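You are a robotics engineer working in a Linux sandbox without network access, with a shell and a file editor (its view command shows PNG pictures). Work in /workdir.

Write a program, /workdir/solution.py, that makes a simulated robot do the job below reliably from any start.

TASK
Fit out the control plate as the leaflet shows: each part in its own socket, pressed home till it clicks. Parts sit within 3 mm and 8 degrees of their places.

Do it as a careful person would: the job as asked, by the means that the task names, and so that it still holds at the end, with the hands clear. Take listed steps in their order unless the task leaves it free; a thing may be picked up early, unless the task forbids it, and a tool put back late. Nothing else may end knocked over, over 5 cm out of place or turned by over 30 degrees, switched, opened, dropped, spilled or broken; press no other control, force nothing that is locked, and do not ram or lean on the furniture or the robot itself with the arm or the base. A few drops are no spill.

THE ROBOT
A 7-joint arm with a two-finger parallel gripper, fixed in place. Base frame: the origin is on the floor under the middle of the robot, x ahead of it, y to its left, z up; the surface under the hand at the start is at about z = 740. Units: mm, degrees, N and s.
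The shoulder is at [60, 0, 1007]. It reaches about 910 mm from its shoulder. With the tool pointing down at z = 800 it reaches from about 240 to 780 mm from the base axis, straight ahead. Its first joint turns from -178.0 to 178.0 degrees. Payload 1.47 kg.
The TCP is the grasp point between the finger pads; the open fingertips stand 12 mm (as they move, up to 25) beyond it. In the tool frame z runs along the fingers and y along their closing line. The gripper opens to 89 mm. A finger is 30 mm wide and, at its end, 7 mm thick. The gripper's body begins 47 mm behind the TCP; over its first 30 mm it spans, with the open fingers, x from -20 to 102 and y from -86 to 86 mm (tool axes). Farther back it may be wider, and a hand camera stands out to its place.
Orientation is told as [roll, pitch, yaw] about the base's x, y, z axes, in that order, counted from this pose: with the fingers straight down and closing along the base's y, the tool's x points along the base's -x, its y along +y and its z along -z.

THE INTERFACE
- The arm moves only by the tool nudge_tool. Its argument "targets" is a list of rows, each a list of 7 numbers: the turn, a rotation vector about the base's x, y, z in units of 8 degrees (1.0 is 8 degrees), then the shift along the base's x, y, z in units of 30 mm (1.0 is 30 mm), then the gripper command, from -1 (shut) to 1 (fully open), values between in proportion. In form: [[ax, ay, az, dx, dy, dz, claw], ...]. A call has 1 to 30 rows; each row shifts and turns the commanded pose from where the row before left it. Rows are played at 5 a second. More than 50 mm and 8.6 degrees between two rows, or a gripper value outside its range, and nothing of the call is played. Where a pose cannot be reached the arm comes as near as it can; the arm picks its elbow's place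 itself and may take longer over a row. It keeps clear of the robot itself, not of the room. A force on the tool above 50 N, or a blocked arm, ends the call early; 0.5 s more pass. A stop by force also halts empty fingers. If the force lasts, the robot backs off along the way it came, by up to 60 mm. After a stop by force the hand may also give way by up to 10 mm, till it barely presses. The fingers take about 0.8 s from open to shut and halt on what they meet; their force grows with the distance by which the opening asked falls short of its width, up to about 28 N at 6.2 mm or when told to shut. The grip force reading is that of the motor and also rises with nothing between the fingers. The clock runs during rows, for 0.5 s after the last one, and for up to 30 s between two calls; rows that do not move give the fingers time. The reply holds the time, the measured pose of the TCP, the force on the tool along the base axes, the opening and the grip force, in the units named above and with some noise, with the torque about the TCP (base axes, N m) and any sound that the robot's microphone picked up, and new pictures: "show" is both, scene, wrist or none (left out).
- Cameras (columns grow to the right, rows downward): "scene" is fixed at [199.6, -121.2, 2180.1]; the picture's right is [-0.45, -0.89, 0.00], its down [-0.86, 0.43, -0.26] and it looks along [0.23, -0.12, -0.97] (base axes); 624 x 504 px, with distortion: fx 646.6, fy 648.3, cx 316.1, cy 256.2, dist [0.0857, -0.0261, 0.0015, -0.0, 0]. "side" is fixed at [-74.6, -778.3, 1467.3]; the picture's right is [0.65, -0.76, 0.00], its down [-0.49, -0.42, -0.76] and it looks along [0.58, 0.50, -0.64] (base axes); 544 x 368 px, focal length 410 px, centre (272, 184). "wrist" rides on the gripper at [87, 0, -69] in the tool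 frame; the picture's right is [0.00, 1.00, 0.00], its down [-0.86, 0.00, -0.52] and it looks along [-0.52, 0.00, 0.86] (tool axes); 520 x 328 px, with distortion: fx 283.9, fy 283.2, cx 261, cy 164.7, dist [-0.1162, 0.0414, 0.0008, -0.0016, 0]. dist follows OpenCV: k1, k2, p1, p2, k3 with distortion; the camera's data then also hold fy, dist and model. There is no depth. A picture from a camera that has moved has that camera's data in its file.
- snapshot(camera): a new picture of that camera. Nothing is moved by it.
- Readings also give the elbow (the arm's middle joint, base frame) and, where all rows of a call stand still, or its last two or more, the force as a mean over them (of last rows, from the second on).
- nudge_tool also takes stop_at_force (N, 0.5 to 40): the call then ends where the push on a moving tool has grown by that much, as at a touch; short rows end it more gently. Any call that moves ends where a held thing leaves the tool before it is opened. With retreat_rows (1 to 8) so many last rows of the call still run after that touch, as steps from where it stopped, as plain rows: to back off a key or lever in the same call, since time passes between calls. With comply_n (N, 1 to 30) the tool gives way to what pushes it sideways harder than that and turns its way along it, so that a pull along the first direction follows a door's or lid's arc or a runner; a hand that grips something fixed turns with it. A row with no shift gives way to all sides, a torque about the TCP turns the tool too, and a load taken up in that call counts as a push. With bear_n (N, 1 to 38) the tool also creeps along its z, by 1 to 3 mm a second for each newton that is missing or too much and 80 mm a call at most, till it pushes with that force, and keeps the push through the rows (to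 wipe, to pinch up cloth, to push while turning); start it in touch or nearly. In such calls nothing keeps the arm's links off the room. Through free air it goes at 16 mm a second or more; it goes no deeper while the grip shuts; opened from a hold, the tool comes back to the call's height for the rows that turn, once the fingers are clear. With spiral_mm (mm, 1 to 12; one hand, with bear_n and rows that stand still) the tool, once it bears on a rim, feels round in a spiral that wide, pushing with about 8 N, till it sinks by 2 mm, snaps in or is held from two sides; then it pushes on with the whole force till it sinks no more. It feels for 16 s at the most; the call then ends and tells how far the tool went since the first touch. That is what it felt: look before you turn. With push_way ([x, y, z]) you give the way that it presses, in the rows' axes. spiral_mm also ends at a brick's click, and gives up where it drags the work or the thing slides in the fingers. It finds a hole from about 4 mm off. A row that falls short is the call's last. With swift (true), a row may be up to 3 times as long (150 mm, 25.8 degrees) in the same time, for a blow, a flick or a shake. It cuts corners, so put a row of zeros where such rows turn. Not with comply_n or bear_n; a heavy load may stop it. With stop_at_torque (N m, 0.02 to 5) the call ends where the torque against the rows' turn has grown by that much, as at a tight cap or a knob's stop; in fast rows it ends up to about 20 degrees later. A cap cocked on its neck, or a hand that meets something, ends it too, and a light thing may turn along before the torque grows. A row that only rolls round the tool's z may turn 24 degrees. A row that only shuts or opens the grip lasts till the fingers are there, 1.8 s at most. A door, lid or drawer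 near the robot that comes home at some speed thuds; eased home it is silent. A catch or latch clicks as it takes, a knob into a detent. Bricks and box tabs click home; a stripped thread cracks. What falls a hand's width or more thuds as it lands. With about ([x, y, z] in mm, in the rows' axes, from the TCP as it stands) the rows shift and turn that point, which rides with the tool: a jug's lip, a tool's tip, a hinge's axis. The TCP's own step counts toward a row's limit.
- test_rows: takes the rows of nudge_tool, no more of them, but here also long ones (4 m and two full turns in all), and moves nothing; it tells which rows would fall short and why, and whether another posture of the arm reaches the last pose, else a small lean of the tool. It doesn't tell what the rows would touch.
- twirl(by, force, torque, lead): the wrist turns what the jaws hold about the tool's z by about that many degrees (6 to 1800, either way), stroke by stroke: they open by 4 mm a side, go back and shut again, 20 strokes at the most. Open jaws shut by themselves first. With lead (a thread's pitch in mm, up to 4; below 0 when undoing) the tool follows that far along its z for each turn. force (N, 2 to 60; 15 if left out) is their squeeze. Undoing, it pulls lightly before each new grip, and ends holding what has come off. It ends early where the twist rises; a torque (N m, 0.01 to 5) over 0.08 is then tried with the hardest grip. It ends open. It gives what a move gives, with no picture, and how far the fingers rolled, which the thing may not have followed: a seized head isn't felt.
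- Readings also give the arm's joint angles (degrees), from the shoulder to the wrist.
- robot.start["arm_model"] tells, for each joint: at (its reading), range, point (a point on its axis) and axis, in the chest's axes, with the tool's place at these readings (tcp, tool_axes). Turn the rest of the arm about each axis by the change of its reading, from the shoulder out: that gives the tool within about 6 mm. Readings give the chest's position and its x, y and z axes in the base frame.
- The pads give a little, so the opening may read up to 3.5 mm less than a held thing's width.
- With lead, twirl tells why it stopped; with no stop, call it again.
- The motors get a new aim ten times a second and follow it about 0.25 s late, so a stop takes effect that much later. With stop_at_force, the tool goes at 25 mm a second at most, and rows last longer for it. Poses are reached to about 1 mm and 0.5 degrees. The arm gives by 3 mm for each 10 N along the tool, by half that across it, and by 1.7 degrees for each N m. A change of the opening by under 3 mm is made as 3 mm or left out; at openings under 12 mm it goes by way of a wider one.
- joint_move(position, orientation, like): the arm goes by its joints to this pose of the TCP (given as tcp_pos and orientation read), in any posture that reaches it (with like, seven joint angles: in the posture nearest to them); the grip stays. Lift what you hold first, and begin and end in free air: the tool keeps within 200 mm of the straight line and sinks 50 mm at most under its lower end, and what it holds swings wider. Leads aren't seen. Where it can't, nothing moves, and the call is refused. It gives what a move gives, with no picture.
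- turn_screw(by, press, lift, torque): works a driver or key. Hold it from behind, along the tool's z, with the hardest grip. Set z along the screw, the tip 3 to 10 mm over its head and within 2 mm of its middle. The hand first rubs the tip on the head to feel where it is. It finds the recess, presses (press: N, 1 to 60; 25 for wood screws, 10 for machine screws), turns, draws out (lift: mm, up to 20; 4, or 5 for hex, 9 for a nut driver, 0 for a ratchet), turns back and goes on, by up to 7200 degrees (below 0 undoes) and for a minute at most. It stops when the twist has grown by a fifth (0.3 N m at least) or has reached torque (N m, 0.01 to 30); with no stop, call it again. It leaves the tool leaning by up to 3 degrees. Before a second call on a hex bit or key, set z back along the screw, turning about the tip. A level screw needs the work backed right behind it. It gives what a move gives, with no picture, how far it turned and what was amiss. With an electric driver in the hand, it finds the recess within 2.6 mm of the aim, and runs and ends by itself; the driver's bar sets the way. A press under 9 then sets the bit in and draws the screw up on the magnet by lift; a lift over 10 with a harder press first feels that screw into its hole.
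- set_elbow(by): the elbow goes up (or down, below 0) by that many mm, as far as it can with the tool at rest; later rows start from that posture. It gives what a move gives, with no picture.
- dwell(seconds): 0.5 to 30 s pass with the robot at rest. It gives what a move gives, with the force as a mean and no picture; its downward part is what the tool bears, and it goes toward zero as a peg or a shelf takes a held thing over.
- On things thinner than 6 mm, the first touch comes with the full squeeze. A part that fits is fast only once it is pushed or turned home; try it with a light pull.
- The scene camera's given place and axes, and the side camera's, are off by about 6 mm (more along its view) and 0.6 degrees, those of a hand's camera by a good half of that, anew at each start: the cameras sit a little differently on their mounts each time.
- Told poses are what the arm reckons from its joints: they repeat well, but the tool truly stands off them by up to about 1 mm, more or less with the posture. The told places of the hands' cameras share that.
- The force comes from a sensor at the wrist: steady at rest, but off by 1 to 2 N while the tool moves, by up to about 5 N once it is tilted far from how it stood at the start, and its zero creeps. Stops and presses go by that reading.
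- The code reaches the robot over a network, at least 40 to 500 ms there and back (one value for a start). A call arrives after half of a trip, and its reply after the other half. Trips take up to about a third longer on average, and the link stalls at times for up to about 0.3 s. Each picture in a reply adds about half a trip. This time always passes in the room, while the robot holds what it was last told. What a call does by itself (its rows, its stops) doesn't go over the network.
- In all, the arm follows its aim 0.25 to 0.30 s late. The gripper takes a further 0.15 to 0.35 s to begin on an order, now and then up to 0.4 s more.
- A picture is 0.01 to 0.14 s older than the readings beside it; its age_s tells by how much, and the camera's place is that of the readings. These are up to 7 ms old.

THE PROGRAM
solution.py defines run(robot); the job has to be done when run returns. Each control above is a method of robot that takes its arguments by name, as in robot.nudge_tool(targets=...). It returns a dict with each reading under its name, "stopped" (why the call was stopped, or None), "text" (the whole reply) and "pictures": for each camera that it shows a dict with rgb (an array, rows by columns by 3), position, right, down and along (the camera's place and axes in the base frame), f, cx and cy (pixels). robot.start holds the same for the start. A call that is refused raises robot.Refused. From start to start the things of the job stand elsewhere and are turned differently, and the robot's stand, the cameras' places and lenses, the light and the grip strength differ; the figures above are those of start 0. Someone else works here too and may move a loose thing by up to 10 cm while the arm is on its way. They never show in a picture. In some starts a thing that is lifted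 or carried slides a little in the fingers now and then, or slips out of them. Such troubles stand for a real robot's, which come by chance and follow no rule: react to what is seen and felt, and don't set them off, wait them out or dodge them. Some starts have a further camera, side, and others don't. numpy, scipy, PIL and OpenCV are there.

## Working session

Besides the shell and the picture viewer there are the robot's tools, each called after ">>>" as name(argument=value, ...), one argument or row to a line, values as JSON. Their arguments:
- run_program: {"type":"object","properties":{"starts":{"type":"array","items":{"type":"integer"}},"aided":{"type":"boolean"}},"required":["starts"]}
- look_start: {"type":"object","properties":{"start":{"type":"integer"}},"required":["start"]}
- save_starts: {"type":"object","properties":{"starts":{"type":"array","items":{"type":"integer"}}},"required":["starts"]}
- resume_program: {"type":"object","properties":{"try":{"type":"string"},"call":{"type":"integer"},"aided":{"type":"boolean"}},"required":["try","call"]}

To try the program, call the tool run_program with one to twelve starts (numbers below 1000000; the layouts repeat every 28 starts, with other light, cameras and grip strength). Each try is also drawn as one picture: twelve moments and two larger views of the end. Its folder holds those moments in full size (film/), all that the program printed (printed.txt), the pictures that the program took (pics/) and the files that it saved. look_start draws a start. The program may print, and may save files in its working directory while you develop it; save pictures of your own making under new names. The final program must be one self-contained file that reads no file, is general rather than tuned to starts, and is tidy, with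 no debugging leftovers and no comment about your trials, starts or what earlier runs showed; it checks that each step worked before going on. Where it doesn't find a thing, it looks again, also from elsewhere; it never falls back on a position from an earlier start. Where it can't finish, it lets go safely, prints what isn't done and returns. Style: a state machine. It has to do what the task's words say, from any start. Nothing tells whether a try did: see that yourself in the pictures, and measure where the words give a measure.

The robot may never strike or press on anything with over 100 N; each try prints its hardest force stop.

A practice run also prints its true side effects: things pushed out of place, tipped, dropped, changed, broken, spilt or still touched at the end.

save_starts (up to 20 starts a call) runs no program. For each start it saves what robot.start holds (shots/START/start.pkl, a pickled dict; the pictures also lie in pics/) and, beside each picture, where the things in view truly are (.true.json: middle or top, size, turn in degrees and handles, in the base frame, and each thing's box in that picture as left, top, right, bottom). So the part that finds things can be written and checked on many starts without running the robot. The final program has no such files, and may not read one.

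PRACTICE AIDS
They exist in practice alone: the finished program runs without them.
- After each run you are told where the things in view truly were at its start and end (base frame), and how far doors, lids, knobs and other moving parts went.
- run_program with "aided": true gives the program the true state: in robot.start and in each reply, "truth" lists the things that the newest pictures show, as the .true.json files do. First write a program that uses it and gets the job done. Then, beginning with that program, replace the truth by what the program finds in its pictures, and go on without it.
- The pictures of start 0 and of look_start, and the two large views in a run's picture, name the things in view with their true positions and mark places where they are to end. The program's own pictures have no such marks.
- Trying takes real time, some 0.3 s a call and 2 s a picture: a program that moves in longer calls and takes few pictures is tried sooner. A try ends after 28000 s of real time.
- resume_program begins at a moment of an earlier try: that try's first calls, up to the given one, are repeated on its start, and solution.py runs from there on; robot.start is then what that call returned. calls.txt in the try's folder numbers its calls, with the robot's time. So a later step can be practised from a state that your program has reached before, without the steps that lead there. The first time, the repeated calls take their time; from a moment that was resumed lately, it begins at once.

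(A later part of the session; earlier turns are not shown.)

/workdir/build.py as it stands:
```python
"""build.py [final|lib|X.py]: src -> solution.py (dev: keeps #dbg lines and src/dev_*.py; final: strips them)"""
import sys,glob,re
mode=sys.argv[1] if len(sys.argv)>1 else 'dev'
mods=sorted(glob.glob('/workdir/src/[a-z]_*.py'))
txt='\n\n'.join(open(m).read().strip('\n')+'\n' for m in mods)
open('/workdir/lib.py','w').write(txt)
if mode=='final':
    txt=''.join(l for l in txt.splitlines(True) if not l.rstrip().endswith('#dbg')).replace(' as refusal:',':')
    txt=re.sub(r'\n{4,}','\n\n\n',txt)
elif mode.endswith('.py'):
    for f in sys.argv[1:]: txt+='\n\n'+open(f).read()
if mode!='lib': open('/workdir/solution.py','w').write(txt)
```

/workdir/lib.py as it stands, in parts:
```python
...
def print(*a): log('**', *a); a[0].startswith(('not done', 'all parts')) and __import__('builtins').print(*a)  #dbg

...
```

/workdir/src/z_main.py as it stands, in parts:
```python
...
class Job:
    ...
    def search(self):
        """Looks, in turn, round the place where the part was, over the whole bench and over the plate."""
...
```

```bash
cd /workdir && cat src/b_arm.py src/d_view.py src/f_things.py; cat th3.py; cat dv.py
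```

```text
# ------------------------------------------------------------------ the arm

LONGEST_HOP = np.array([60, 35, 35, 40, 45, 35, 360])


class Kinematics:
    """Forward and inverse kinematics from the arm model that the robot tells."""

    def __init__(self, start):
        model = start["arm_model"]
        self.limits = np.array(model["range"], float)
        points = np.array(model["point"], float) + start["chest position"]
        axes = unit(model["axis"])
        tool = pose(np.array(model["tcp"]) + start["chest position"], np.array(model["tool_axes"]).T)
        tool[:3, :3] = Rotation.from_matrix(tool[:3, :3]).as_matrix()
        for j, at in enumerate(model["at"]):
            back = pose(points[j]) @ pose(rotation=turn(axes[j], -at)) @ pose(-points[j])
            points[j + 1:] = apply(back, points[j + 1:])
            axes[j + 1:] = axes[j + 1:] @ back[:3, :3].T
            tool = back @ tool
        self.points, self.axes, self.tool = points, axes, tool
        self.shoulder = points[0]

    def forward(self, joints):
        """The tool's pose, and a point on each joint's axis with that axis."""
        rotation, shift = np.eye(3), np.zeros(3)
        points, axes = np.empty((7, 3)), np.empty((7, 3))
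        for j in range(7):
            points[j] = rotation @ self.points[j] + shift
            axes[j] = rotation @ self.axes[j]
            rotation = rotation @ turn(self.axes[j], joints[j])
            shift = points[j] - rotation @ self.points[j]
        return pose(shift, rotation) @ self.tool, points, axes

    def solve(self, target, margin=4.0):
        """Joint angles for a pose with the elbow up, or None where it is out of reach."""
        ax, ay, az = target[:3, :3].T
        wrist = target[:3, 3] - self.shoulder - az * (self.tool[2, 3] - self.points[5, 2])
        offset = self.points[5, 0] - self.points[6, 0]
        upper, fore = self.points[3] - self.points[1], self.points[5] - self.points[3]
        a, b = np.hypot(upper[0], upper[2]), np.hypot(fore[0], fore[2])

        def posture(q7):
            c, s = np.cos(q7)[:, None], np.sin(q7)[:, None]
            sixth = -(c * ay + s * ax)
            centre = wrist - offset * (c * ax - s * ay)
            span = np.linalg.norm(centre, axis=1)
            rise = np.arctan2(np.hypot(centre[:, 0], centre[:, 1]), centre[:, 2])
            lift = np.arccos(np.clip((a * a + span ** 2 - b * b) / (2 * a * span), -1, 1))
            drop = np.arccos(np.clip((b * b + span ** 2 - a * a) / (2 * b * span), -1, 1))
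            q1 = np.arctan2(centre[:, 1], centre[:, 0])
            q2 = rise - lift - np.arctan2(upper[0], upper[2])
            pitch = rise + drop - np.arctan2(fore[0], fore[2])
            along = np.column_stack([np.sin(pitch) * np.cos(q1), np.sin(pitch) * np.sin(q1), np.cos(pitch)])
            return (along * sixth).sum(1), span, q1, q2, pitch, sixth, along

        grid = np.radians(np.arange(-180.0, 181.0, 3.0))
        miss = posture(grid)[0]
        k = np.flatnonzero(miss[:-1] * miss[1:] <= 0)
        q7 = grid[k] + (grid[k + 1] - grid[k]) * miss[k] / (miss[k] - miss[k + 1] + 1e-12)
        _, span, q1, q2, pitch, sixth, along = posture(q7)
        side = np.column_stack([-np.sin(q1), np.cos(q1), 0 * q1])
        q5 = np.arctan2((np.cross(side, sixth) * along).sum(1), (side * sixth).sum(1))
        q6 = np.arctan2((np.cross(along, az) * sixth).sum(1), along @ az)
        joints = np.degrees(np.column_stack([q1, q2, 0 * q1, pitch - q2, q5, q6, q7]))
        good = ((joints > self.limits[:, 0] + margin) & (joints < self.limits[:, 1] - margin)).all(1)
        good &= (span < a + b - margin) & (np.abs(joints[:, 4]) < 100)
        if not good.any():
            return None
        return joints[good][np.argmin(np.abs(joints[good, 4]))]


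class Arm:
    """The robot's moves and its newest readings."""

    def __init__(self, robot):
        self.robot, self.kinematics = robot, Kinematics(robot.start)
        self.claw, self.clicks = 1.0, 0
        self.read(robot.start)

    def read(self, reply):
        rotation = Rotation.from_euler("xyz", reply["orientation"], degrees=True).as_matrix()
        self.tool = pose(reply["tcp_pos"], rotation @ TOOL_DOWN)
        self.joints, self.opening = np.array(reply["joint angles"], float), reply["opening"]
        self.force, self.stopped = np.array(reply["ft_force"], float), reply.get("stopped")
        self.pictures = reply.get("pictures") or {}
        self.clicks += any(sound in str(reply.get("heard")) for sound in ("snap", "click"))
        self.reply = reply; self.calls = getattr(self, "calls", -1) + 1  #dbg
        open("trace.txt", "a").write(f"{self.calls} {reply['time_s']} {self.tool[:3, 3]} q{self.joints} F{self.force} T{np.array(reply['wrist_torque'])} o{self.opening} {reply.get('heard') or ''} {(self.stopped or '')[:50]}\n")  #dbg
        if reply.get("heard") or self.stopped and "as was asked" not in self.stopped: log("   ~", reply["time_s"], reply.get("heard"), (self.stopped or "")[:60], self.tool[:3, 3])  #dbg

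    def rows(self, goal, step=40.0, start=None):
        """The rows that lead straight to a pose."""
        start = self.tool if start is None else start
        spin, shift = turn_vector(goal[:3, :3] @ start[:3, :3].T), goal[:3, 3] - start[:3, 3]
        count = int(max(1, np.ceil(np.linalg.norm(shift) / step), np.ceil(np.linalg.norm(spin) / 6)))
        return [[*(spin / count / 8), *(shift / count / 30), self.claw]] * count

    def still(self, count):
        return [[0, 0, 0, 0, 0, 0, self.claw]] * count

    def play(self, rows, **options):
        """Plays rows; tells whether they ran to their end."""
        for k in range(0, len(rows), 30):
            self.read(self.robot.nudge_tool(targets=np.array(rows[k:k + 30], float).tolist(), **options))
            if self.stopped:
                return False
        return True

    def move(self, goal, step=40.0, **options):
        return self.play(self.rows(goal, step) + self.still(1), **options)

    def rise(self, height, step=12.0):
        return self.move(shifted(self.tool, Z * height), step)

    def feel(self, goal, step, force):
        """Moves till the force has grown by so much; tells whether that happened on the way."""
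        return not self.play(self.rows(goal, step), stop_at_force=force)

    def ease(self):
        """Takes a downward push back."""
        self.play(self.still(2))
        for _ in range(3):
            if self.force[2] > 4:
                self.rise(0.3 * self.force[2], 3)

    def settle(self, goal, within):
        """Works the joints' friction out of a pose."""
        for _ in range(4):
            off = (goal[:3, 3] - self.tool[:3, 3]) * (1, 1, 0.4)
            if np.linalg.norm(off) < within and gap(self.tool, goal)[1] < 0.6:
                return
            self.play(self.rows(goal) + self.still(2))

    def aim_fingers(self, opening):
        """Sets the opening that the next rows ask for."""
        self.claw = float(np.clip(2 * opening / FULL_OPENING - 1, -1, 1))

    def grip(self, opening):
        self.aim_fingers(opening)
        self.play(self.still(3))

    def swing(self, postures):
        """Passes postures with all joints in step, by hops too short to stray; tells whether it got to the last."""
        stops = [self.joints]
        for joints in postures:
            stops.extend(np.linspace(stops[-1], joints, int((np.abs(joints - stops[-1]) / LONGEST_HOP).max()) + 2)[1:])
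        return all(itertools.starmap(self.hop, itertools.pairwise(stops)))

    def hop(self, start, end):
        """Goes from one posture to the next. Where the arm has picked another posture for itself,
        or will not go by its joints, the tool still takes the same way."""
        way = [self.kinematics.forward(q)[0] for q in np.linspace(start, end, int(np.abs(end - start).max() / 5) + 2)[1:]]
        if np.abs(self.joints - start).max() > 30 or not self.joint_move(way[-1], end):
            log("   hop by rows", self.joints, end)  #dbg
            self.play([row for a, b in itertools.pairwise([self.tool, *way]) for row in self.rows(b, 20, a)] + self.still(1))
        if np.abs(end - self.joints).max() > 20 and not self.stopped: log("   HOP OFF", end, self.joints)  #dbg
        return not self.stopped and gap(self.tool, way[-1])[0] < 10

    def joint_move(self, goal, like):
        angles = Rotation.from_matrix(goal[:3, :3] @ TOOL_DOWN).as_euler("xyz", degrees=True)
        try:
            self.read(self.robot.joint_move(position=goal[:3, 3].tolist(), orientation=angles.tolist(), like=like.tolist()))
        except self.robot.Refused:
            return False
        return True
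# ------------------------------------------------------------------ colours and pictures
# Each picture is balanced so that the bench has the colour below; the paints are those of upward faces.

PAINT = {
    "bench": (120, 150, 160), "black": (48, 47, 44), "hole": (10, 10, 10), "finger": (20, 20, 20),
    "steel": (178, 177, 168), "grey": (150, 148, 148), "white": (236, 238, 231), "ivory": (228, 226, 208),
    "metal": (178, 183, 181), "clear": (164, 180, 181), "board": (45, 110, 58), "blue": (52, 90, 175),
    "orange": (238, 150, 55), "yellow": (238, 216, 74), "green": (84, 186, 100), "brown": (128, 77, 52),
    "red": (205, 42, 33), "brass": (180, 150, 75), "red glass": (205, 42, 33), "green glass": (40, 155, 67),
    "paper": (200, 196, 182), "red hollow": (90, 15, 12), "green hollow": (15, 66, 26),
}
PAINTS = list(PAINT)
PAINT_RGB = np.array(list(PAINT.values()), float)
COLOUR_AXES = np.array([[0.30, 0.50, 0.20], [1.0, -1.0, 0.0], [0.5, 0.5, -1.0]], np.float32)
PAINT_COLOURS = PAINT_RGB @ COLOUR_AXES.T


def tone(rgb):
    """Colours as a logarithmic brightness and two tints that shadows hardly change."""
    mean = rgb.mean(-1, keepdims=True)
    return np.concatenate([np.log(mean + 15), rgb @ COLOUR_AXES[1:].T / (mean + 25)], -1).astype(np.float32)


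PAINT_TONES = tone(PAINT_RGB)


def shade(paint, upward):
    """How bright a face is, against one that looks straight up."""
    side = 0.38 + 0.28 * PAINT_RGB.mean(1)[paint] / 255
    return side + (1 - side) * np.maximum(upward, 0)


def likeness(seen, rgb, darkest, brightest):
    """From 0 to 1: how well tones agree with a colour that is lit between two shades."""
    level, tint = rgb.mean(-1), tone(rgb)[..., 1:]
    strength, hue = np.linalg.norm(tint, axis=-1), unit(tint)
    off = seen[..., 1:3] - tint
    slack = 0.04 + 2.5 / (level + 10)
    misfit = ((off * hue).sum(-1) / (slack + 0.25 * strength)) ** 2
    misfit += ((off[..., 0] * hue[..., 1] - off[..., 1] * hue[..., 0]) / (slack + 0.12 * strength)) ** 2
    beyond = np.maximum(np.log(level * darkest + 15) - seen[..., 0], seen[..., 0] - np.log(level * brightest + 15))
    misfit += (np.maximum(beyond, 0) / (0.08 + 12 / (level + 10))) ** 2
    return 1 / (1 + (misfit / 3) ** 2)


def bench_likeness(seen):
    misfit = ((seen[..., 1:3] - PAINT_TONES[0, 1:]) ** 2).sum(-1) / 0.05 ** 2
    level = seen[..., 0] - PAINT_TONES[0, 0]
    misfit += (np.maximum(level - 0.1, 0) / 0.08) ** 2 + (np.minimum(level + 0.7, 0) / 0.15) ** 2
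    return 1 / (1 + (misfit / 3) ** 2)


class View:
    """A picture with its camera. The hand's camera is placed from the tool's pose,
    and `mount` corrects that place. `bench` is the bench's colour in an earlier picture.
    `screens` are the models in front of what is sought, and `light` is how much of it the fingers may leave."""

    def __init__(self, picture, tool=None, mount=np.eye(4), bench=None):
        self.rgb = np.asarray(picture["rgb"])
        self.height, self.width = self.rgb.shape[:2]
        self.f = np.array([picture["f"], picture.get("fy") or picture["f"]], float)
        self.centre = np.array([picture["cx"], picture["cy"]], float)
        self.dist = np.zeros(5) if picture.get("dist") is None else np.asarray(picture["dist"], float)
        axes = np.column_stack([picture["right"], picture["down"], picture["along"]])
        self.told = pose(picture["position"], Rotation.from_matrix(axes).as_matrix())
        self.tool = tool
        if tool is not None:
            self.told[:3, 3] = apply(tool, CAMERA_PLACE)
        self.pose = self.told @ mount
        smooth = cv2.GaussianBlur(self.rgb.astype(np.float32), (0, 0), 0.5)
        self.bench = self.bench_colour(smooth, bench)
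        balanced = (smooth * (PAINT_RGB[0] / self.bench)).astype(np.float32)
        self.colour = balanced @ COLOUR_AXES.T
        glare = np.clip((smooth.min(2, keepdims=True) - 225) / 20, 0, 1)
        self.tone = tone(cv2.GaussianBlur(np.minimum(balanced, 250) * (1 - glare) + 245 * glare, (0, 0), 0.6))
        self.screens, self.light = [], 1.0

    def bench_colour(self, image, guess):
        colours = image[::3, ::3].reshape(-1, 3)
        if guess is None:
            ahead = self.project([(x, y, NOMINAL_BENCH) for x in range(280, 760, 8) for y in range(-500, 500, 8)])
            colours = self.sample(ahead[self.inside(ahead)], image)
            cyan = -tone(colours)[:, 1:].sum(1)
            guess = np.median(colours[(cyan > np.percentile(cyan, 60)) & (cyan < np.percentile(cyan, 90))], axis=0)
        for _ in range(2):
            seen = tone(colours * (PAINT_RGB[0] / guess))
            alike = (np.abs(seen - PAINT_TONES[0]) < (0.5, 0.045, 0.045)).all(1)
            if alike.mean() > 0.06:
                guess = np.percentile(colours[alike], 58, axis=0)
        return guess

    def bend(self, n):
        k1, k2, p1, p2, k3 = self.dist
        x, y = n[..., 0], n[..., 1]
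        r = np.minimum(x * x + y * y, 1.6)
        return np.stack([x * k + 2 * p1 * x * y + p2 * (r + 2 * x * x),
                         y * k + p1 * (r + 2 * y * y) + 2 * p2 * x * y], -1)

    def pixels(self, local):
        """Where points given in the camera's frame show."""
        return self.bend(local[..., :2] / np.maximum(local[..., 2:], 1.0)) * self.f + self.centre

    def project(self, points):
        return self.pixels(apply(inverse(self.pose), points))

    def rays(self, pixels):
        wanted = (np.asarray(pixels, float) - self.centre) / self.f
        n = wanted.copy()
        for _ in range(7):
            n += wanted - self.bend(n)
        return unit(np.concatenate([n, np.ones_like(n[..., :1])], -1)) @ self.pose[:3, :3].T

    def on_plane(self, pixels, z):
        rays = self.rays(pixels)
        return self.pose[:3, 3] + rays * (z - self.pose[2, 3]) / np.minimum(rays[..., 2:], -1e-3)

    def inside(self, pixels, border=0):
        return ((pixels >= border) & (pixels <= np.array([self.width, self.height]) - 1 - border)).all(-1)

    def sample(self, pixels, image=None):
        image = self.colour if image is None else image
        p = np.asarray(pixels, np.float32)
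        rows = p.reshape(len(p), -1, 2)
        out = cv2.remap(image, rows, None, cv2.INTER_LINEAR, borderMode=cv2.BORDER_REPLICATE)
        return out.reshape(p.shape[:-1] + image.shape[2:])
# ------------------------------------------------------------------ the plate and its parts
# Sizes in mm. Each part's frame is parallel to the plate's when the part is fitted,
# and has its origin under the part's middle, at its lowest point.

SHEET = 9.4
RELAY_PINS = ((-6, -9), (6, -9), (-6, 9), (6, 9), (0, 2))
BOX_PINS = ((-13, 18), (13, 18), (-20, -18), (20, -18))
RELAY_BASES = {"orange": 38, "blue": 79, "yellow": 120}
HEADERS = {"green": (-108, 51), "brown": (-58, 30), "white": (-20, 23)}
LAMPS = {"red": -28, "green": -66}
FUSE_ROWS = (-35.5, -60.5)
RELAY_LETTERS = np.array([(side * x, y, 40) for side in (1, -1) for x in (4.7, 5.3, 5.9) for y in (-1.6, -2.4, -3.2)])
CARD_IN_BLOCK = np.array([33.0, 0.0, 5.0])


def plate_model():
    def stand(x, y, width, depth, top, paint, bottom=SHEET):
        return block(span(x, width), span(y, depth), (bottom, top)), paint

    def hole(x, y, radius, z):
        return lathe(x, y, ((radius, z), (radius, z + 0.05)), 12), "hole"

    pieces = [stand(0, 0, 279.6, 169.6, SHEET, "steel", 6), stand(0, 0, 268, 13.6, 21, "grey"),
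              stand(-118, 48, 35.4, 47.5, 43.8, "black"), stand(-118, 48, 24.2, 20, 43.9, "white", 43.8),
              stand(-58, 46, 62, 56, 21.5, "grey"), stand(-1, 46, 12, 55.8, 20.5, "blue"),
              stand(-1, 30, 2.5, 13, 20.55, "hole", 20.5), stand(-1, 54.5, 2.5, 28, 20.55, "hole", 20.5),
              stand(39, -48, 70, 58, 13.8, "black"), stand(125, -47, 23.6, 23.6, 18.5, "grey"),
              stand(125, -47, 5.6, 5.6, 29, "grey", 18.5)]
    pieces += [hole(-58 + x, 46 + y, 2.6, 21.5) for x, y in BOX_PINS]
    for paint, x in RELAY_BASES.items():
        pieces += [stand(x, 46, 26, 43.6, 23.5, "black"), stand(x, 27, 22, 4, 23.6, paint, 23.5)]
        pieces += [hole(x + dx, 46 + dy, 1.95, 23.5) for dx, dy in RELAY_PINS]
    pieces += [stand(x, -50, length + 4, 18, 20.5, "black") for x, length in HEADERS.values()]
    for x, y in itertools.product((19, 59), FUSE_ROWS):
        pieces += [stand(x, y + side, 7.4, 2, 28.5, "brass", 17) for side in (-8.2, 8.2)]
    for paint, y in LAMPS.items():
        pieces += [(lathe(94, y, ((14, SHEET), (14, SHEET + 0.5))), paint),
                   (lathe(94, y, ((12, SHEET), (12, 17.4))), "black"),
                   (lathe(94, y, ((7.4, 17.4), (7.4, 24.6))), "white")]
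    return Model(pieces)


def block_model(with_card):
    """The white block that the card stands in."""
    pockets = [(block(span(-12, 11), span(y, length), (12, 12.05)), "black") for y, length in ((55, 49), (0, 28), (-55, 21))]
    card = [(corners + CARD_IN_BLOCK, paint) for corners, paint in card_model().pieces[:5]]
    return Model([(block(span(0, 96), span(0, 148), (0, 12)), "ivory"), *pockets, *card * with_card])


def cradle_model():
    return Model([(block(span(0, 68), span(0, 76), (0, 8)), "ivory")])


def box_model():
    pins = [(lathe(x, y, ((0.8, 0), (2.1, 2), (2.1, 8.5)), 8), "brass") for x, y in BOX_PINS]
    return Model([(block(span(0, 56), span(0, 52), (8.5, 54.5), 3), "black"),
                  (block(span(0, 42), span(9, 20), (54.5, 54.6)), "white"),
                  (lathe(0, -13, ((6, 54.5), (6, 56)), 16), "red"), *pins])


def card_model():
    return Model([(block(span(0, 12), span(0, 28), (37, 49.6), 1), "white"),
                  (block(span(0, 1.6), span(0, 52), (10.5, 48.5)), "board"),
                  (block(span(0, 12), span(0, 52), (7, 10.5), 0.5), "black"),
                  (block((0.8, 6), (4, 20), (14, 28.2), 0.6), "blue"),
                  (block((0.8, 4), (-20, -4), (14.6, 21.5)), "black"),
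                  (block(span(0, 1.6), (-22, -10), (0, 7)), "brass"),
                  (block(span(0, 1.6), (-5, 22), (0, 7)), "brass")])


def relay_model(paint):
    pins = [(lathe(x, y, ((0.5, 0), (1.35, 1.7), (1.35, 7)), 8), "brass") for x, y in RELAY_PINS]
    return Model([(block(span(0, 22), span(0, 28), (7, 40), 1.5), paint),
                  (block(span(0, 17), span(0, 17), (40, 40.1)), "white"), *pins])


def plug_model(paint, length):
    def keyed(a, b, heights):
        return prism([(side * x, y) for side in (1, -1) for x, y in ((a, -b), (a, b - 3), (a - 3, b))], heights)

    nose = np.vstack([keyed(length / 2 - 1.5, 5, (2, 8)), keyed(length / 2 - 2.5, 4, (0,))])
    poles = np.arange(4.5, length, 7) - length / 2
    screws = [(lathe(x, 1, ((2.3, 28), (2.3, 28.5)), 10), "metal") for x in poles]
    inlets = [(block(span(x, 4.4), (-8.05, -8), (16.2, 21.8)), "black") for x in poles]
    return Model([(block(span(0, length), span(0, 16), (8, 28), 1), paint), (nose, paint), *screws, *inlets])


def fuse_model():
    def lying(profile):
        return lathe(0, 0, profile)[:, [2, 0, 1]] + (0, 0, 7)

    caps = [(lying(((7, side * 15.4), (7, side * 24.6), (6, side * 25.5))), "metal") for side in (1, -1)]
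    return Model([(lying(((6.85, -15.4), (6.85, 15.4))), "white"), *caps])


def cover_model():
    return Model([(block(span(0, 66), span(0, 53.8), (0, 26.3)), "clear")])


def lens_model(paint):
    return Model([(lathe(0, 0, ((10.95, 0), (10.95, 14.6), (8.5, 17.6))), f"{paint} glass"),
                  (lathe(0, 0, ((7.55, -0.05), (7.55, 0))), f"{paint} hollow")])


def knob_model():
    return Model([(lathe(0, 0, ((11.85, 0), (11.85, 17))), "black"),
                  (block(span(0, 2.2), (0.9, 10.25), (17, 17.85)), "white")])
from dv import *
for f in sorted(sum((glob.glob(f'runs/{g}') for g in sys.argv[1:]),[])):
    p=pickle.load(open(f,'rb')); run=f.split('/')[1]; room,part=rm(run,p); v=vw(p); v.light=.3; S=Sight(v); at=p['tool']@inverse(p['hand']); ax=v.tool[:3,:3]
    free=locate_in_hand(part,at,S,room,False)
    firm=refine(part,at,[S],(1,.3,.06,.2,.15,.3),ax,[(PLATE,room.plate)],(3,1.5,1))
    m=part.model.middle; d=lambda T:(apply(T,m)-apply(at,m))@ax
    t=min([t for t in p['truth'] if t['name']==truth_name(part)],key=lambda t:np.linalg.norm(apply(at,m)-t['centre']),default=None)
    tr=(np.array(t['centre'])+(0,0,room.bench-740)-apply(at,m))@ax if t else np.zeros(3)
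    pit=lambda T:(turn_vector(T[:3,:3]@at[:3,:3].T)@ax)[1]
    print(f"{run[9:]:3s}{f.split('/')[2][1:4]} {part.name[:11]:11s} firm {d(firm.pose)[0]:4.1f} {firm.support:.2f} free {d(free.pose)[0]:4.1f} {d(free.pose)[2]:4.1f} {pit(free.pose):4.1f} {free.support:.2f} true {tr[0]:4.1f} {tr[2]:4.1f} {t and min(t['tilt'],abs(90-t['tilt']))}")
# helpers: rebuild room + views from saved pickles
from meas import *
import json,os
exec(open('x_truth.py').read())
def pk(run,n): return pickle.load(open(glob.glob(f'runs/{run}/v{int(n):03d}_*')[0],'rb'))
def vw(p):
    v=View(p,p['tool'],p['mount'] if p['tool'] is not None else np.eye(4),p['colour'] if p['tool'] is not None else None)
    if p['tool'] is not None: v.screens=[(fingers_model(p['opening']),p['tool'])]
    return v
def surveys(run,mount,plate):
    V=[vw(dict(pk(run,n),mount=mount)) for n in range(1,9)]
    for v in V:
        if v.tool is None:
            seen=fit(PLATE,plate,[v],(15,15,.1,.01,.01,.7),(7,4,2,1)).pose; v.pose=plate@inverse(seen)@v.pose
    return V
def rm(run,p,chart=False):
    s=int(run.split('start')[1].split('_')[0])%28
    f=f'runs/{run}/start.pkl'; f=f if os.path.exists(f) else f'shots/{s}/start.pkl'
    room=Room(Kinematics(pickle.load(open(f,'rb')))); room.plate=p['plate']; room.strangers=p.get('strangers',[])
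    for t,at in zip(room.fixtures,p.get('fixed',[])): t.at=at
    if room.plate is not None: room.bench=room.plate[2,3]
    st={s[0]:s for s in p['state']}
    for t in room.holders+room.parts:
        _,t.at,t.known,t.fitted,d=st[t.name]
        if t in room.parts: t.dropped=bool(d)
    if chart:
        V=room.views=surveys(run,p['mount'],room.plate)
        room.chart=Chart([Sight(v) for v in V],room.bench)
        if 'fixed' not in p: find_fixtures(room,V)
    return room,next((q for q in room.parts if q.name==p['part']),None)
def sg(p,room,part):
    v=vw(p)
    if part.dropped: return Sight(v,scenery=room.scenery(part))
    return Sight(v,room.fixed_boxes()+[t.box() for t in room.known(part) if t.known and not t.fitted])
```

```bash
cd /workdir && cat src/e_model.py src/a_geom.py src/c_hand.py
```

```text
# ------------------------------------------------------------------ solid models and their fit to pictures

def block(x, y, z, bevel=0.0):
    """The corners of a box over three ranges, with bevelled edges."""
    low, high = np.array([x, y, z], float).T
    corners = np.array(list(itertools.product((-1, 1), repeat=3)))
    if not bevel:
        return (low + high) / 2 + corners * (high - low) / 2
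    return np.vstack([(low + high) / 2 + corners * ((high - low) / 2 - bevel * (1 - axis)) for axis in np.eye(3)])


def span(middle, size):
    return middle - size / 2, middle + size / 2


def lathe(x, y, profile, sides=24):
    """The corners of a round solid with an upright axis, from (radius, height) pairs."""
    a = np.arange(sides) * 2 * np.pi / sides
    return np.vstack([np.column_stack([x + r * np.cos(a), y + r * np.sin(a), z + 0 * a]) for r, z in profile])


def prism(outline, z):
    return np.array([(x, y, h) for h in z for x, y in outline], float)


def all_round(count):
    """Directions spread evenly over the sphere."""
    k = np.arange(count) + 0.5
    z, angle = 1 - 2 * k / count, 2.39996 * k
    return np.column_stack([np.sqrt(1 - z * z) * np.cos(angle), np.sqrt(1 - z * z) * np.sin(angle), z])


SIDES = all_round(600)


class Model:
    """A thing as a union of convex pieces, each given as (corners, paint)."""

    def __init__(self, pieces):
        self.pieces = pieces
        self.corners = np.vstack([p[0] for p in pieces])
        planes, paints, edges, self.first_face, base = [], [], [], [], 0
        for corners, paint in pieces:
            hull = ConvexHull(corners)
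            same = np.abs(hull.equations[:, None] - hull.equations[None]).max(2) < 1e-5
            kept, face = np.unique(same.argmax(1), return_inverse=True)
            face = face + len(planes)
            self.first_face.append(len(planes))
            planes.extend(hull.equations[kept])
            paints.extend([PAINTS.index(paint)] * len(kept))
            for i, (triangle, neighbours) in enumerate(zip(hull.simplices, hull.neighbors)):
                for k, j in enumerate(neighbours):
                    if face[i] < face[j]:
                        edges.append((*(np.delete(triangle, k) + base), face[i], face[j]))
            base += len(corners)
        self.planes, self.paints, self.edges = np.array(planes), np.array(paints), np.array(edges)
        self.first_face.append(len(planes))
        self.low, self.high = self.corners.min(0), self.corners.max(0)
        self.middle = (self.low + self.high) / 2
        self.balls = np.array([(*p[0].mean(0), np.linalg.norm(p[0] - p[0].mean(0), axis=1).max()) for p in pieces])
        self.hull = self.corners[ConvexHull(self.corners).vertices]

    def skin(self):
        """Points on the outer surface: their places, normals, paints and the areas they stand for.
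        A small white mark counts for more than its area."""
        random, found = np.random.default_rng(0), []
        hulls = [ConvexHull(corners) for corners, _ in self.pieces]
        total = sum(hull.area for hull in hulls)
        for hull, (corners, paint) in zip(hulls, self.pieces):
            area = hull.area * (5 if paint == "white" and hull.volume < 20 else 1)
            count = int(14 + 460 * area / total)
            a, b, c = corners[hull.simplices].transpose(1, 0, 2)
            areas = np.cumsum(np.linalg.norm(np.cross(b - a, c - a), axis=1))
            k = np.searchsorted(areas, (np.arange(count) + 0.5) / count * areas[-1])
            share = random.dirichlet(np.ones(3), count)
            points, normals = np.einsum("ij,jik->ik", share, [a[k], b[k], c[k]]), hull.equations[k, :3]
            probes = np.column_stack([points + 0.04 * normals, np.ones(count)])
            bare = np.all([(probes @ other.equations.T).max(1) > 0 for other in hulls], axis=0)
            found.append(np.column_stack([points, normals, np.tile((PAINTS.index(paint), area / count), (count, 1))])[bare])
        found = np.vstack(found)
        return found[:, :3], found[:, 3:6], found[:, 6].astype(int), found[:, 7]

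    def in_sight(self):
        """For each of the SIDES, which points of the skin show from there."""
        rays = self.skin[0] - (self.middle + 300 * SIDES[:, None])
        return np.array([self.cast(np.eye(4), self.middle + 300 * side, unit(ray))[0] > np.linalg.norm(ray, axis=1) - 1
                         for side, ray in zip(SIDES, rays)])

    def box(self, at):
        return at @ pose(self.middle), (self.high - self.low) / 2

    def boxes(self, at):
        return [(at @ pose((c.min(0) + c.max(0)) / 2), np.ptp(c, axis=0) / 2)
                for c, _ in self.pieces if np.ptp(c, axis=0).min() > 1]

    def cast(self, at, origin, rays):
        """How far each ray goes till it meets the model at this pose, and which face it meets."""
        origin, rays = apply(inverse(at), origin), rays @ at[:3, :3]
        depth, face = np.full(len(rays), np.inf), np.full(len(rays), -1)
        to_balls = self.balls[:, :3] - origin
        near = (to_balls ** 2).sum(1)[:, None] - (to_balls @ rays.T) ** 2 < self.balls[:, 3:] ** 2
        heights = self.planes[:, :3] @ origin + self.planes[:, 3]
        for k in np.flatnonzero(near.any(1)):
            a, b = self.first_face[k:k + 2]
            chosen = np.flatnonzero(near[k])
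            slope = self.planes[a:b, :3] @ rays[chosen].T + 1e-12
            reach = -heights[a:b, None] / slope
            entries = np.where(slope < 0, reach, -np.inf)
            entry = entries.max(0)
            hit = (entry < np.where(slope > 0, reach, np.inf).min(0)) & (entry > 0) & (entry < depth[chosen])
            depth[chosen[hit]] = entry[hit]
            face[chosen[hit]] = a + entries[:, hit].argmax(0)
        return depth, face


def trace(view, things, pixels):
    """What the pixels show of the (model, pose) pairs: depth, which thing, paint and normal."""
    rays = view.rays(pixels)
    depth, which = np.full(len(rays), np.inf), np.full(len(rays), -1)
    paint, normal = np.zeros(len(rays), int), np.tile(Z, (len(rays), 1))
    for k, (model, at) in enumerate(things):
        d, face = model.cast(at, view.pose[:3, 3], rays)
        hit = d < depth
        depth[hit], which[hit], paint[hit] = d[hit], k, model.paints[face[hit]]
        normal[hit] = model.planes[face[hit], :3] @ at[:3, :3].T
    return depth, which, paint, normal


class Outline:
    """Points on a model's visible edges in a view, and the picture's edges across each of them."""

    def __init__(self, model, at, view, reach, spacing=2.5, around=()):
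        eye = apply(inverse(at), view.pose[:3, 3])
        facing = model.planes[:, :3] @ eye + model.planes[:, 3] > 0
        e = model.edges
        sharp = (model.planes[e[:, 2], :3] * model.planes[e[:, 3], :3]).sum(1) < 0.85
        e = e[(facing[e[:, 2]] != facing[e[:, 3]]) | (facing[e[:, 2]] & sharp)]
        a, b = model.corners[e[:, 0]], model.corners[e[:, 1]]
        lengths = np.linalg.norm(view.project(apply(at, a)) - view.project(apply(at, b)), axis=1).clip(0, 900)
        total = np.cumsum(lengths)
        marks = np.arange(spacing / 2, total[-1], spacing)
        k = np.searchsorted(total, marks)
        self.ends, self.share = e[k, :2], (1 - (total[k] - marks) / lengths[k])[:, None]
        self.local = a[k] + (b[k] - a[k]) * self.share
        self.points = apply(at, self.local)
        self.pixels = view.project(self.points)
        self.along = unit(view.project(self.points + 0.2 * unit(b - a)[k] @ at[:3, :3].T) - self.pixels)
        self.keep(view.inside(self.pixels, 4) & (apply(inverse(view.pose), self.points)[:, 2] > 20))
        if len(self.points):
            self.judge(model, at, view, around)
        self.view = view
        if len(self.points):
            self.search(view, reach)

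    def keep(self, chosen):
        for name, value in list(vars(self).items()):
            setattr(self, name, value[chosen])

    def judge(self, model, at, view, around):
        """Keeps the points that are in sight and part two unlike surfaces."""
        self.across = self.along @ np.array([[0, 1.0], [-1, 0]])
        probes = self.pixels + np.array([0, -1.3, 1.3])[:, None, None] * self.across
        things = [(model, at), *view.screens, *around]
        depth, which, paint, normal = trace(view, things, probes.reshape(-1, 2))
        colour = (PAINT_COLOURS[paint] * shade(paint, normal[:, 2])[:, None]).reshape(3, -1, 3)
        depth, which, paint, normal = (v.reshape(3, len(self.points), *v.shape[1:]) for v in (depth, which, paint, normal))
        distance = np.linalg.norm(self.points - view.pose[:3, 3], axis=1)
        crease = paint[1] == paint[2]
        unlike = ~crease | ((normal[1] * normal[2]).sum(1) < 0.85)
        hidden = (depth[0] < distance - 0.6) | ((which > 0) & (depth < distance - 3)).any(0)
        self.step = colour[2] - colour[1]
        contrast = np.linalg.norm(self.step, axis=1)
        self.trust = np.where(crease, 0.3, np.clip(contrast / 50, 0.5, 1))
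        self.sureness = np.where(crease, 0.3, np.clip(contrast / 70, 0, 0.95)) * view.light
        self.keep(unlike & ~hidden & (which[1:] == 0).any(0))

    def search(self, view, reach):
        """Finds the steps of colour along each point's normal: their places and strengths."""
        s = np.arange(-reach - 1, reach + 1.01, 0.5)
        line = self.pixels[:, None] + s[:, None] * self.across[:, None]
        profile = sum(view.sample(line + t * self.along[:, None]) for t in (-1, 0, 1)) / 3
        slope = profile[:, 2:] - profile[:, :-2]
        size = np.linalg.norm(slope, axis=2) + 1e-6
        agree = (slope @ unit(self.step)[:, :, None])[..., 0] / size
        left, mid, right = size[:, :-2], size[:, 1:-1], size[:, 2:]
        peak = (mid > left) & (mid >= right)
        self.places = s[2:-2] + 0.25 * (left - right) / np.minimum(left - 2 * mid + right, -1e-6) * peak
        strength = mid ** 2 / (mid ** 2 + 7.0 ** 2) * np.sqrt(mid / mid.max(1, keepdims=True))
        self.strengths = peak * strength * (1 - self.sureness[:, None] * np.clip(0.7 - agree[:, 1:-1], 0, 1))
        self.gradient = np.column_stack(
            [((view.project(self.points + 0.1 * axis) - self.pixels) * self.across).sum(1) for axis in np.eye(3)]) / 0.1

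    def pull(self, moved, width):
        """For each point, moved by so many pixels: how far it is drawn on, and how firmly."""
        off = self.places - moved[:, None]
        weights = self.strengths * np.exp(-0.5 * (off / width) ** 2)
        total = weights.sum(1)
        return (weights * off).sum(1) / (total + 1e-9), self.trust * total / (total + 0.15)

    def support(self, width=0.9):
        """For each point, how well the picture bears it out."""
        return (self.strengths * np.exp(-0.5 * (self.places / width) ** 2)).max(1)

    def lever(self, frame):
        """How each point's offset changes with a small motion along and about this frame's axes."""
        g = self.gradient @ frame[:3, :3]
        return np.hstack([g, np.cross(apply(inverse(frame), self.points), g)])


@dataclass
class Fit:
    pose: np.ndarray
    support: float
    points: int


def small_motion(t):
    return np.concatenate([t[:3, 3], np.radians(turn_vector(t[:3, :3]))])


def stiffness(spread):
    return 1 / np.concatenate([spread[:3], np.radians(spread[3:])]) ** 2


def rate(model, at, views, spacing=2.5, around=()):
    outlines = [o for o in (Outline(model, at, v, 2, spacing, around) for v in views) if len(o.points)]
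    trust = sum(o.trust.sum() for o in outlines)
    return Fit(at, sum(o.trust @ o.support() for o in outlines) / (trust + 3), sum(len(o.points) for o in outlines))


def fit(model, guess, views, spread, widths=(4, 2, 1), axes=np.eye(3), spacing=2.5, around=()):
    """Moves a model till its edges lie on those in the views. `spread` tells how far the guess
    may be off along and about `axes` (mm, degrees), `widths` how far each round searches (pixels)."""
    frame, moved, prior = pose(apply(guess, model.middle), axes), np.zeros(6), stiffness(spread)
    at = guess
    for width in widths:
        outlines = [Outline(model, at, v, np.ceil(2.2 * width + 1), spacing, around) for v in views]
        outlines = [o for o in outlines if len(o.points)]
        levers = [o.lever(shifted(frame, axes @ moved[:3])) for o in outlines]
        step = np.zeros(6)
        for w in np.geomspace(width, 0.6 * width, 7):
            matrix, vector = np.diag(prior), -prior * (moved + step)
            for outline, lever in zip(outlines, levers):
                off, firmness = outline.pull(lever @ step, w)
                matrix += (lever.T * firmness) @ lever
                vector += lever.T @ (firmness * off)
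            step += np.linalg.solve(matrix, vector)
        moved += step
        at = frame @ twist(moved) @ inverse(frame) @ guess
    return rate(model, at, views, spacing, around)


def fit_mount(model, at, views, mount, widths=(6, 4, 2.5, 1.5, 1, 1)):
    """Fits the place of the hand's camera together with the pose of a model that lies level."""
    count = 12 + 3 * len(views)
    prior = np.concatenate([stiffness((4, 4, 4, 0.6, 0.6, 0.6)), stiffness((30, 30, 8, 0.1, 0.1, 10)),
                            np.full(count - 12, 1 / 0.06 ** 2)])
    state = np.concatenate([small_motion(mount), np.zeros(count - 6)])
    start = at
    for width in widths:
        outlines, levers = [], []
        for k, view in enumerate(views):
            outline = Outline(model, at, view, np.ceil(2.2 * width + 1), 4.0)
            if len(outline.points):
                lever = np.zeros((len(outline.points), count))
                lever[:, :6], lever[:, 6:12] = -outline.lever(view.pose), outline.lever(at)
                lever[:, 12 + 3 * k:15 + 3 * k] = -outline.gradient
                outlines.append(outline)
                levers.append(lever)
        step = np.zeros(count)
        for w in np.geomspace(width, 0.6 * width, 7):
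            matrix, vector = np.diag(prior), -prior * (state + step)
            for outline, lever in zip(outlines, levers):
                off, firmness = outline.pull(lever @ step, w)
                matrix += (lever.T * firmness) @ lever
                vector += lever.T @ (firmness * off)
            step += np.linalg.solve(matrix, vector)
        state += step
        mount, at = twist(state[:6]), start @ twist(state[6:12])
        for view, sway in zip(views, state[12:].reshape(-1, 3)):
            view.pose = shifted(view.told @ mount, sway)
    return mount, rate(model, at, views, 4.0)


def fingers_model(opening):
    tip, y = tip_reach(opening), opening / 2
    pad = block((-15.3, 15.3), (y, y + 7.3), (tip - 46, tip + 0.3))
    back = block((-8, 8), (y + 7, y + 15), (tip - 46, tip - 10))
    link = np.vstack([block((-16, 16), (y - 1, y + 18), (tip - 52, tip - 40)),
                      block((-16, 16), (12, 60 + 0.33 * opening), (-70, -50))])
    return Model([(piece * (1, side, 1), "finger") for side in (1, -1) for piece in (pad, back, link)])
import enum
import functools
import itertools
from dataclasses import dataclass, field

import cv2
import numpy as np
from scipy.optimize import linear_sum_assignment
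from scipy.spatial import ConvexHull
from scipy.spatial.transform import Rotation

import pickle, time  #dbg
np.set_printoptions(precision=2, suppress=True, linewidth=200)  #dbg
def log(*a): open('log.txt', 'a').write(' '.join(' '.join(str(np.round(v, 2) if isinstance(v, (float, np.floating)) else v).split()) if k else str(v) for k, v in enumerate(a)) + '\n')  #dbg
def print(*a): log('**', *a); a[0].startswith(('not done', 'all parts')) and __import__('builtins').print(*a)  #dbg

# ------------------------------------------------------------------ poses

X, Y, Z = np.eye(3)
TOOL_DOWN = np.diag([-1.0, 1.0, -1.0])
NOMINAL_BENCH = 740.0


def unit(v):
    v = np.asarray(v, float)
    return v / np.maximum(np.linalg.norm(v, axis=-1, keepdims=True), 1e-12)


def wrap(angle, period=360.0):
    return (angle + period / 2) % period - period / 2


def turn(axis, degrees):
    """The rotation matrix about a unit axis."""
    return cv2.Rodrigues(np.asarray(axis, float) * np.radians(degrees))[0]


def turn_vector(rotation):
    """A rotation matrix as a rotation vector in degrees."""
    return np.degrees(Rotation.from_matrix(rotation).as_rotvec())


def pose(position=(0, 0, 0), rotation=None):
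    t = np.eye(4)
    t[:3, 3] = position
    if rotation is not None:
        t[:3, :3] = rotation
    return t


def flat_pose(x, y, z, yaw):
    return pose((x, y, z), turn(Z, yaw))


def inverse(t):
    return pose(-t[:3, :3].T @ t[:3, 3], t[:3, :3].T)


def apply(t, points):
    return np.asarray(points, float) @ t[:3, :3].T + t[:3, 3]


def shifted(t, by):
    return pose(t[:3, 3] + by, t[:3, :3])


def heading(v):
    return np.degrees(np.arctan2(v[1], v[0]))


def direction(degrees):
    return np.array([np.cos(np.radians(degrees)), np.sin(np.radians(degrees)), 0.0])


def angle_between(a, b):
    return np.degrees(np.arccos(np.clip(unit(a) @ unit(b), -1, 1)))


def twist(v):
    """The pose for a small motion: a shift in mm, then a rotation vector in radians."""
    return pose(v[:3], cv2.Rodrigues(np.asarray(v[3:6], float))[0])


def gap(a, b):
    """How far two poses are apart, in mm and in degrees."""
    return np.linalg.norm(a[:3, 3] - b[:3, 3]), np.linalg.norm(turn_vector(a[:3, :3] @ b[:3, :3].T))


def among(at, poses, mm, degrees):
    """Whether a pose is about the same as one of the others."""
    return any(np.less(gap(at, other), (mm, degrees)).all() for other in poses)


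def hand_pose(position, facing, lean=0.0):
    """The tool pointing down with its camera side towards the heading `facing`;
    a positive lean lifts the camera side."""
    x = direction(facing)
    rotation = np.column_stack([x, np.cross(-Z, x), -Z])
    return pose(position, rotation @ turn(Y, lean))
# ------------------------------------------------------------------ the hand's shape and clearance

FULL_OPENING = 88.8
FINGER_HALF_WIDTH = 15.0
CAMERA_PLACE = np.array([87.0, 0.0, -69.0])
CAMERA_TILT = 31.15
FAR = 30.0
BODY_MARGIN = 4.0


def tip_reach(opening):
    """How far the fingertips stand beyond the TCP; they swing on links of 55 mm."""
    return np.sqrt(55.0 ** 2 - (opening / 2 - 8.93) ** 2) - 30.04


def shell(low, high, step):
    """Points on the surface of a box."""
    axes = [np.linspace(a, b, max(2, int(np.ceil((b - a) / step)) + 1)) for a, b in zip(low, high)]
    grid = np.stack(np.meshgrid(*axes), -1).reshape(-1, 3)
    return grid[(np.isclose(grid, low) | np.isclose(grid, high)).any(1)]


def hand_body():
    housing = shell((-1, -50, -150), (1, 50, -47), 14)
    housing = np.vstack([housing, housing * (0.5, 1, 1)])
    housing[:, 0] *= np.interp(housing[:, 2], (-150, -47), (37, 21))
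    camera = shell((-14, -14, -25), (14, 14, 1), 10) @ turn(Y, -CAMERA_TILT).T + CAMERA_PLACE
    bracket = np.linspace((33, 0, -118), (78, 0, -88), 5)
    ring = np.array([40 * direction(a) - z * Z for a in range(0, 360, 30) for z in (165, 195, 225, 255, 285)])
    socket = shell((-10, 38, -175), (10, 53, -155), 20)
    return np.vstack([housing, camera, bracket, ring, socket, shell((-58, -18, -120), (-33, 18, -81), 12)])


HAND_BODY = hand_body()
BALL = unit(shell((-1, -1, -1), (1, 1, 1), 0.7))


@functools.cache
def finger_points(opening):
    tip, y = tip_reach(opening), opening / 2
    knuckle = np.array([0, y + 14, tip - 45])
    elbow = np.array([0, 58 + 0.33 * opening, -40 - 0.33 * opening])
    one = np.vstack([shell((-15, y, tip - 45), (15, y + 7, tip), 5),
                     shell((-7, y + 7, tip - 45), (7, y + 14, tip - 11), 7),
                     *[np.linspace(knuckle, elbow, 5) + (x, 4, 3) for x in (-14, 14)]])
    return np.vstack([one, one * (1, -1, 1)])


class Obstacles:
    """Boxes, each given as (pose, half sizes), that stand on the bench."""

    def __init__(self, boxes, bench):
        self.bench = bench
        self.poses, self.halves = (np.array(v) for v in zip(*boxes))
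        reach = (np.abs(self.poses[:, :3, :3]) @ self.halves[:, :, None])[..., 0] + FAR
        self.low, self.high = self.poses[:, :3, 3] - reach, self.poses[:, :3, 3] + reach

    def distance(self, points):
        """How near the points come to a box, up to FAR."""
        near = np.flatnonzero((self.low < points.max(0)).all(1) & (self.high > points.min(0)).all(1))
        i, k = np.nonzero(((points[:, None] > self.low[near]) & (points[:, None] < self.high[near])).all(2))
        poses = self.poses[near[k]]
        over = np.abs(np.einsum("pi,pij->pj", points[i] - poses[:, :3, 3], poses[:, :3, :3])) - self.halves[near[k]]
        return (np.linalg.norm(np.maximum(over, 0), axis=1) + np.minimum(over.max(1), 0)).min(initial=FAR)

    def beside(self, points):
        """For each point, how far it is from the nearest box."""
        over = np.abs((points[None] - self.poses[:, None, :3, 3]) @ self.poses[:, :3, :3]) - self.halves[:, None]
        return np.linalg.norm(np.maximum(over, 0), axis=2).min(0)

    def clearance(self, points):
        return min(self.distance(points), points[:, 2].min() - self.bench)

    def around_hand(self, tool, opening):
        """The room that the fingers have, or the hand's body with its margin if that is less."""
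        return min(self.distance(apply(tool, finger_points(round(opening)))),
                   self.clearance(apply(tool, HAND_BODY)) - BODY_MARGIN)

    def around_arm(self, joint_points, joint_axes):
        """The room that the lower half of the forearm has; it is widest along the sixth joint's axis."""
        wrist, elbow = joint_points[5], joint_points[3]
        section = np.vstack([62 * BALL, 50 * BALL + 45 * joint_axes[5], 50 * BALL - 45 * joint_axes[5]])
        stations = np.linspace(wrist, (wrist + elbow) / 2, 4)
        return self.clearance((stations[:, None] + section).reshape(-1, 3)) - BODY_MARGIN
```

```bash
cd /workdir && python3 build.py lib && ls runs/01[57]*/v*_held_* | wc -l && (timeout 550 python3 th3.py "017*/v*_held_*" > /tmp/h17.txt & timeout 550 python3 th3.py "015*/v*_held_*" > /tmp/h15.txt; wait); wc -l /tmp/h1?.txt; cat /tmp/h15.txt /tmp/h17.txt | python3 -c "
import sys,re
for l in sys.stdin:
    m=re.search(r'free +(\S+) +(\S+) +(\S+) +(\S+) true +(\S+) +(\S+) +(\S+)',l)
    fx,fz,fp,fs,tx,tz=[float(v) for v in m.groups()[:6]]
    if abs(fx-tx)>1.8 or abs(fz-tz)>2 or abs(tx)>2 or abs(tz)>2 or abs(fp)>3: print(l,end='')
"
```

```text
470
  273 /tmp/h15.txt
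  197 /tmp/h17.txt
  470 total
29 028 orange rela firm  1.6 0.45 free -6.8  7.4 17.1 0.66 true -6.8  6.9 18
29 063 brown plug  firm -1.2 0.40 free -0.1  6.1  1.0 0.62 true -0.0  5.5 1
29 071 white plug  firm  2.2 0.48 free  0.3  2.2 -0.0 0.54 true -1.3  3.7 1
38 026 orange rela firm  2.3 0.52 free -0.4  4.5 -0.0 0.86 true -1.8  3.9 0
38 071 white plug  firm  0.8 0.35 free  0.4  4.6  0.0 0.62 true  0.5  5.1 0
40 074 fuse cover  firm -0.2 0.67 free -0.2 -0.1  0.3 0.67 true  0.8 -2.2 0
40 076 fuse cover  firm -0.2 0.64 free  0.3 -1.1 -0.4 0.76 true  0.7 -2.2 0
41 157 blue relay  firm  0.4 0.55 free  0.4  0.0  0.0 0.55 true -1.9  0.3 1
41 165 yellow rela firm  0.5 0.61 free  0.5  0.0 -0.2 0.61 true -2.2  1.1 0
41 169 green plug  firm -0.1 0.20 free  0.1  4.4 -0.2 0.68 true -0.8  3.7 0
41 187 brown plug  firm -0.0 0.54 free -0.0 -0.0  0.1 0.54 true  1.9 -0.0 0
42 017 control box firm -0.0 0.31 free -0.0  6.7  0.1 0.76 true -0.5  8.1 0
42 026 orange rela firm  1.9 0.69 free  1.0  2.2  1.8 0.85 true  0.5  3.0 2
42 044 yellow rela firm -0.2 0.35 free  0.8  3.6  0.4 0.72 true  0.3  3.6 0
42 048 green plug  firm  0.5 0.34 free -5.7  6.1 -10.6 0.79 true -6.1  5.7 10
42 057 brown plug  firm  0.9 0.62 free  0.9  1.5  4.9 0.78 true  0.4  2.5 5
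42 065 brown plug  firm -0.7 0.21 free  1.4 -2.4 -0.1 0.33 true -2.3 -0.9 1
42 077 white plug  firm  1.2 0.59 free -0.7  2.4  0.1 0.66 true -1.4  2.8 0
42 095 red lens    firm -2.2 0.50 free  0.1 -2.3 -0.0 0.71 true -0.2 -2.6 0
43 022 flame card  firm  2.6 0.59 free  0.0  6.0 -0.1 0.74 true  0.4  5.7 1
43 048 green plug  firm  2.1 0.44 free  0.2  2.9 -0.1 0.61 true -0.3  3.1 0
43 092 timer knob  firm -2.4 0.43 free -1.1 -1.7  4.5 0.62 true  0.6 -3.4 0
46 148 orange rela firm -0.1 0.28 free  0.6  5.8 -0.1 0.70 true  0.2  6.3 0
46 183 white plug  firm  2.5 0.41 free  1.0  1.7 -0.0 0.43 true -0.1  2.8 0
46 193 fuse 2      firm  1.8 0.47 free -0.7  2.4 -0.0 0.64 true  0.1  2.3 1
46 199 fuse cover  firm -0.3 0.59 free  0.2 -1.1 -0.3 0.73 true -0.1 -2.1 0
46 212 timer knob  firm -1.1 0.56 free -2.1  1.0  3.7 0.67 true -0.7 -0.5 0
47 169 green plug  firm -2.9 0.21 free  3.3  6.7 13.5 0.72 true  3.3  6.0 14
47 210 red lens    firm -1.2 0.61 free -0.0 -1.4  0.0 0.66 true -0.4 -2.2 0
48 022 flame card  firm  3.6 0.63 free  0.3  4.8  0.1 0.74 true  0.4  4.5 1
48 032 blue relay  firm  0.3 0.33 free  5.7  9.8  5.8 0.81 true  5.1 10.9 5
48 039 yellow rela firm  0.3 0.59 free -1.8  2.6 -1.5 0.81 true -2.0  2.9 2
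48 079 fuse cover  firm -0.1 0.62 free  0.4 -1.1  0.1 0.75 true  0.1 -2.3 1
48 087 green lens  firm -2.4 0.31 free  0.7 -3.4 -0.0 0.56 true  1.1 -3.7 0
28 046 yellow rela firm  2.0 0.50 free -0.4  3.5 -0.3 0.81 true -1.0  3.9 1
28 050 yellow rela firm  2.7 0.52 free -0.2  2.7 -0.3 0.69 true -1.2  2.5 1
51 065 blue relay  firm  0.7 0.68 free -0.5  1.2 -1.9 0.81 true -1.2  2.1 2
51 117 timer knob  firm -2.1 0.46 free  0.3 -3.1  0.0 0.60 true  0.4 -2.4 0
53 029 orange rela firm  0.6 0.79 free  0.0  0.8  0.1 0.82 true  1.1  2.2 0
53 037 blue relay  firm  0.6 0.76 free  0.6 -0.0  0.3 0.76 true  2.2  1.0 0
53 056 green plug  firm  3.7 0.38 free -0.1  4.6  4.9 0.58 true  1.0  4.3 5
53 069 white plug  firm  1.1 0.62 free  0.2  1.2  0.0 0.62 true  0.3  3.4 1
53 077 white plug  firm  2.8 0.41 free -0.5  4.2  0.0 0.48 true  0.2  4.0 0
53 079 white plug  firm -0.5 0.39 free -0.4 -0.0 -0.0 0.39 true  3.3 -2.7 4
53 087 white plug  firm  1.2 0.58 free  0.2  1.2 -0.0 0.59 true -1.1  2.8 0
54 017 control box firm  1.7 0.29 free -0.1  3.7 -0.1 0.64 true  0.6  4.9 0
54 066 white plug  firm  0.3 0.59 free -1.7  7.5 16.0 0.74 true -0.1  1.5 0
54 067 white plug  firm  0.0 0.70 free  0.0 -0.0  0.0 0.70 true  0.9 -6.4 16
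54 075 white plug  firm  0.4 0.59 free -0.9  6.9 16.3 0.74 true -0.3  0.3 0
54 076 white plug  firm  0.1 0.75 free  0.1 -0.0  0.0 0.75 true  0.5 -6.7 17
54 084 white plug  firm  0.4 0.57 free -0.2  6.1 16.5 0.75 true  0.1  0.5 0
54 085 white plug  firm  0.3 0.76 free  0.3  0.0  0.0 0.76 true  0.4 -5.6 16
54 093 white plug  firm  0.1 0.54 free  0.9  4.5 16.6 0.76 true -0.1  0.1 0
54 094 white plug  firm -0.0 0.76 free -0.0  0.0 -0.0 0.77 true -1.1 -4.2 16
54 102 white plug  firm -0.1 0.57 free -2.0  7.7 16.7 0.75 true -0.4  1.0 0
54 103 white plug  firm  0.0 0.76 free  0.0 -0.0  0.0 0.76 true  0.9 -7.0 16
54 146 timer knob  firm -1.4 0.64 free -1.6  0.2  2.5 0.68 true  0.5 -1.9 0
```

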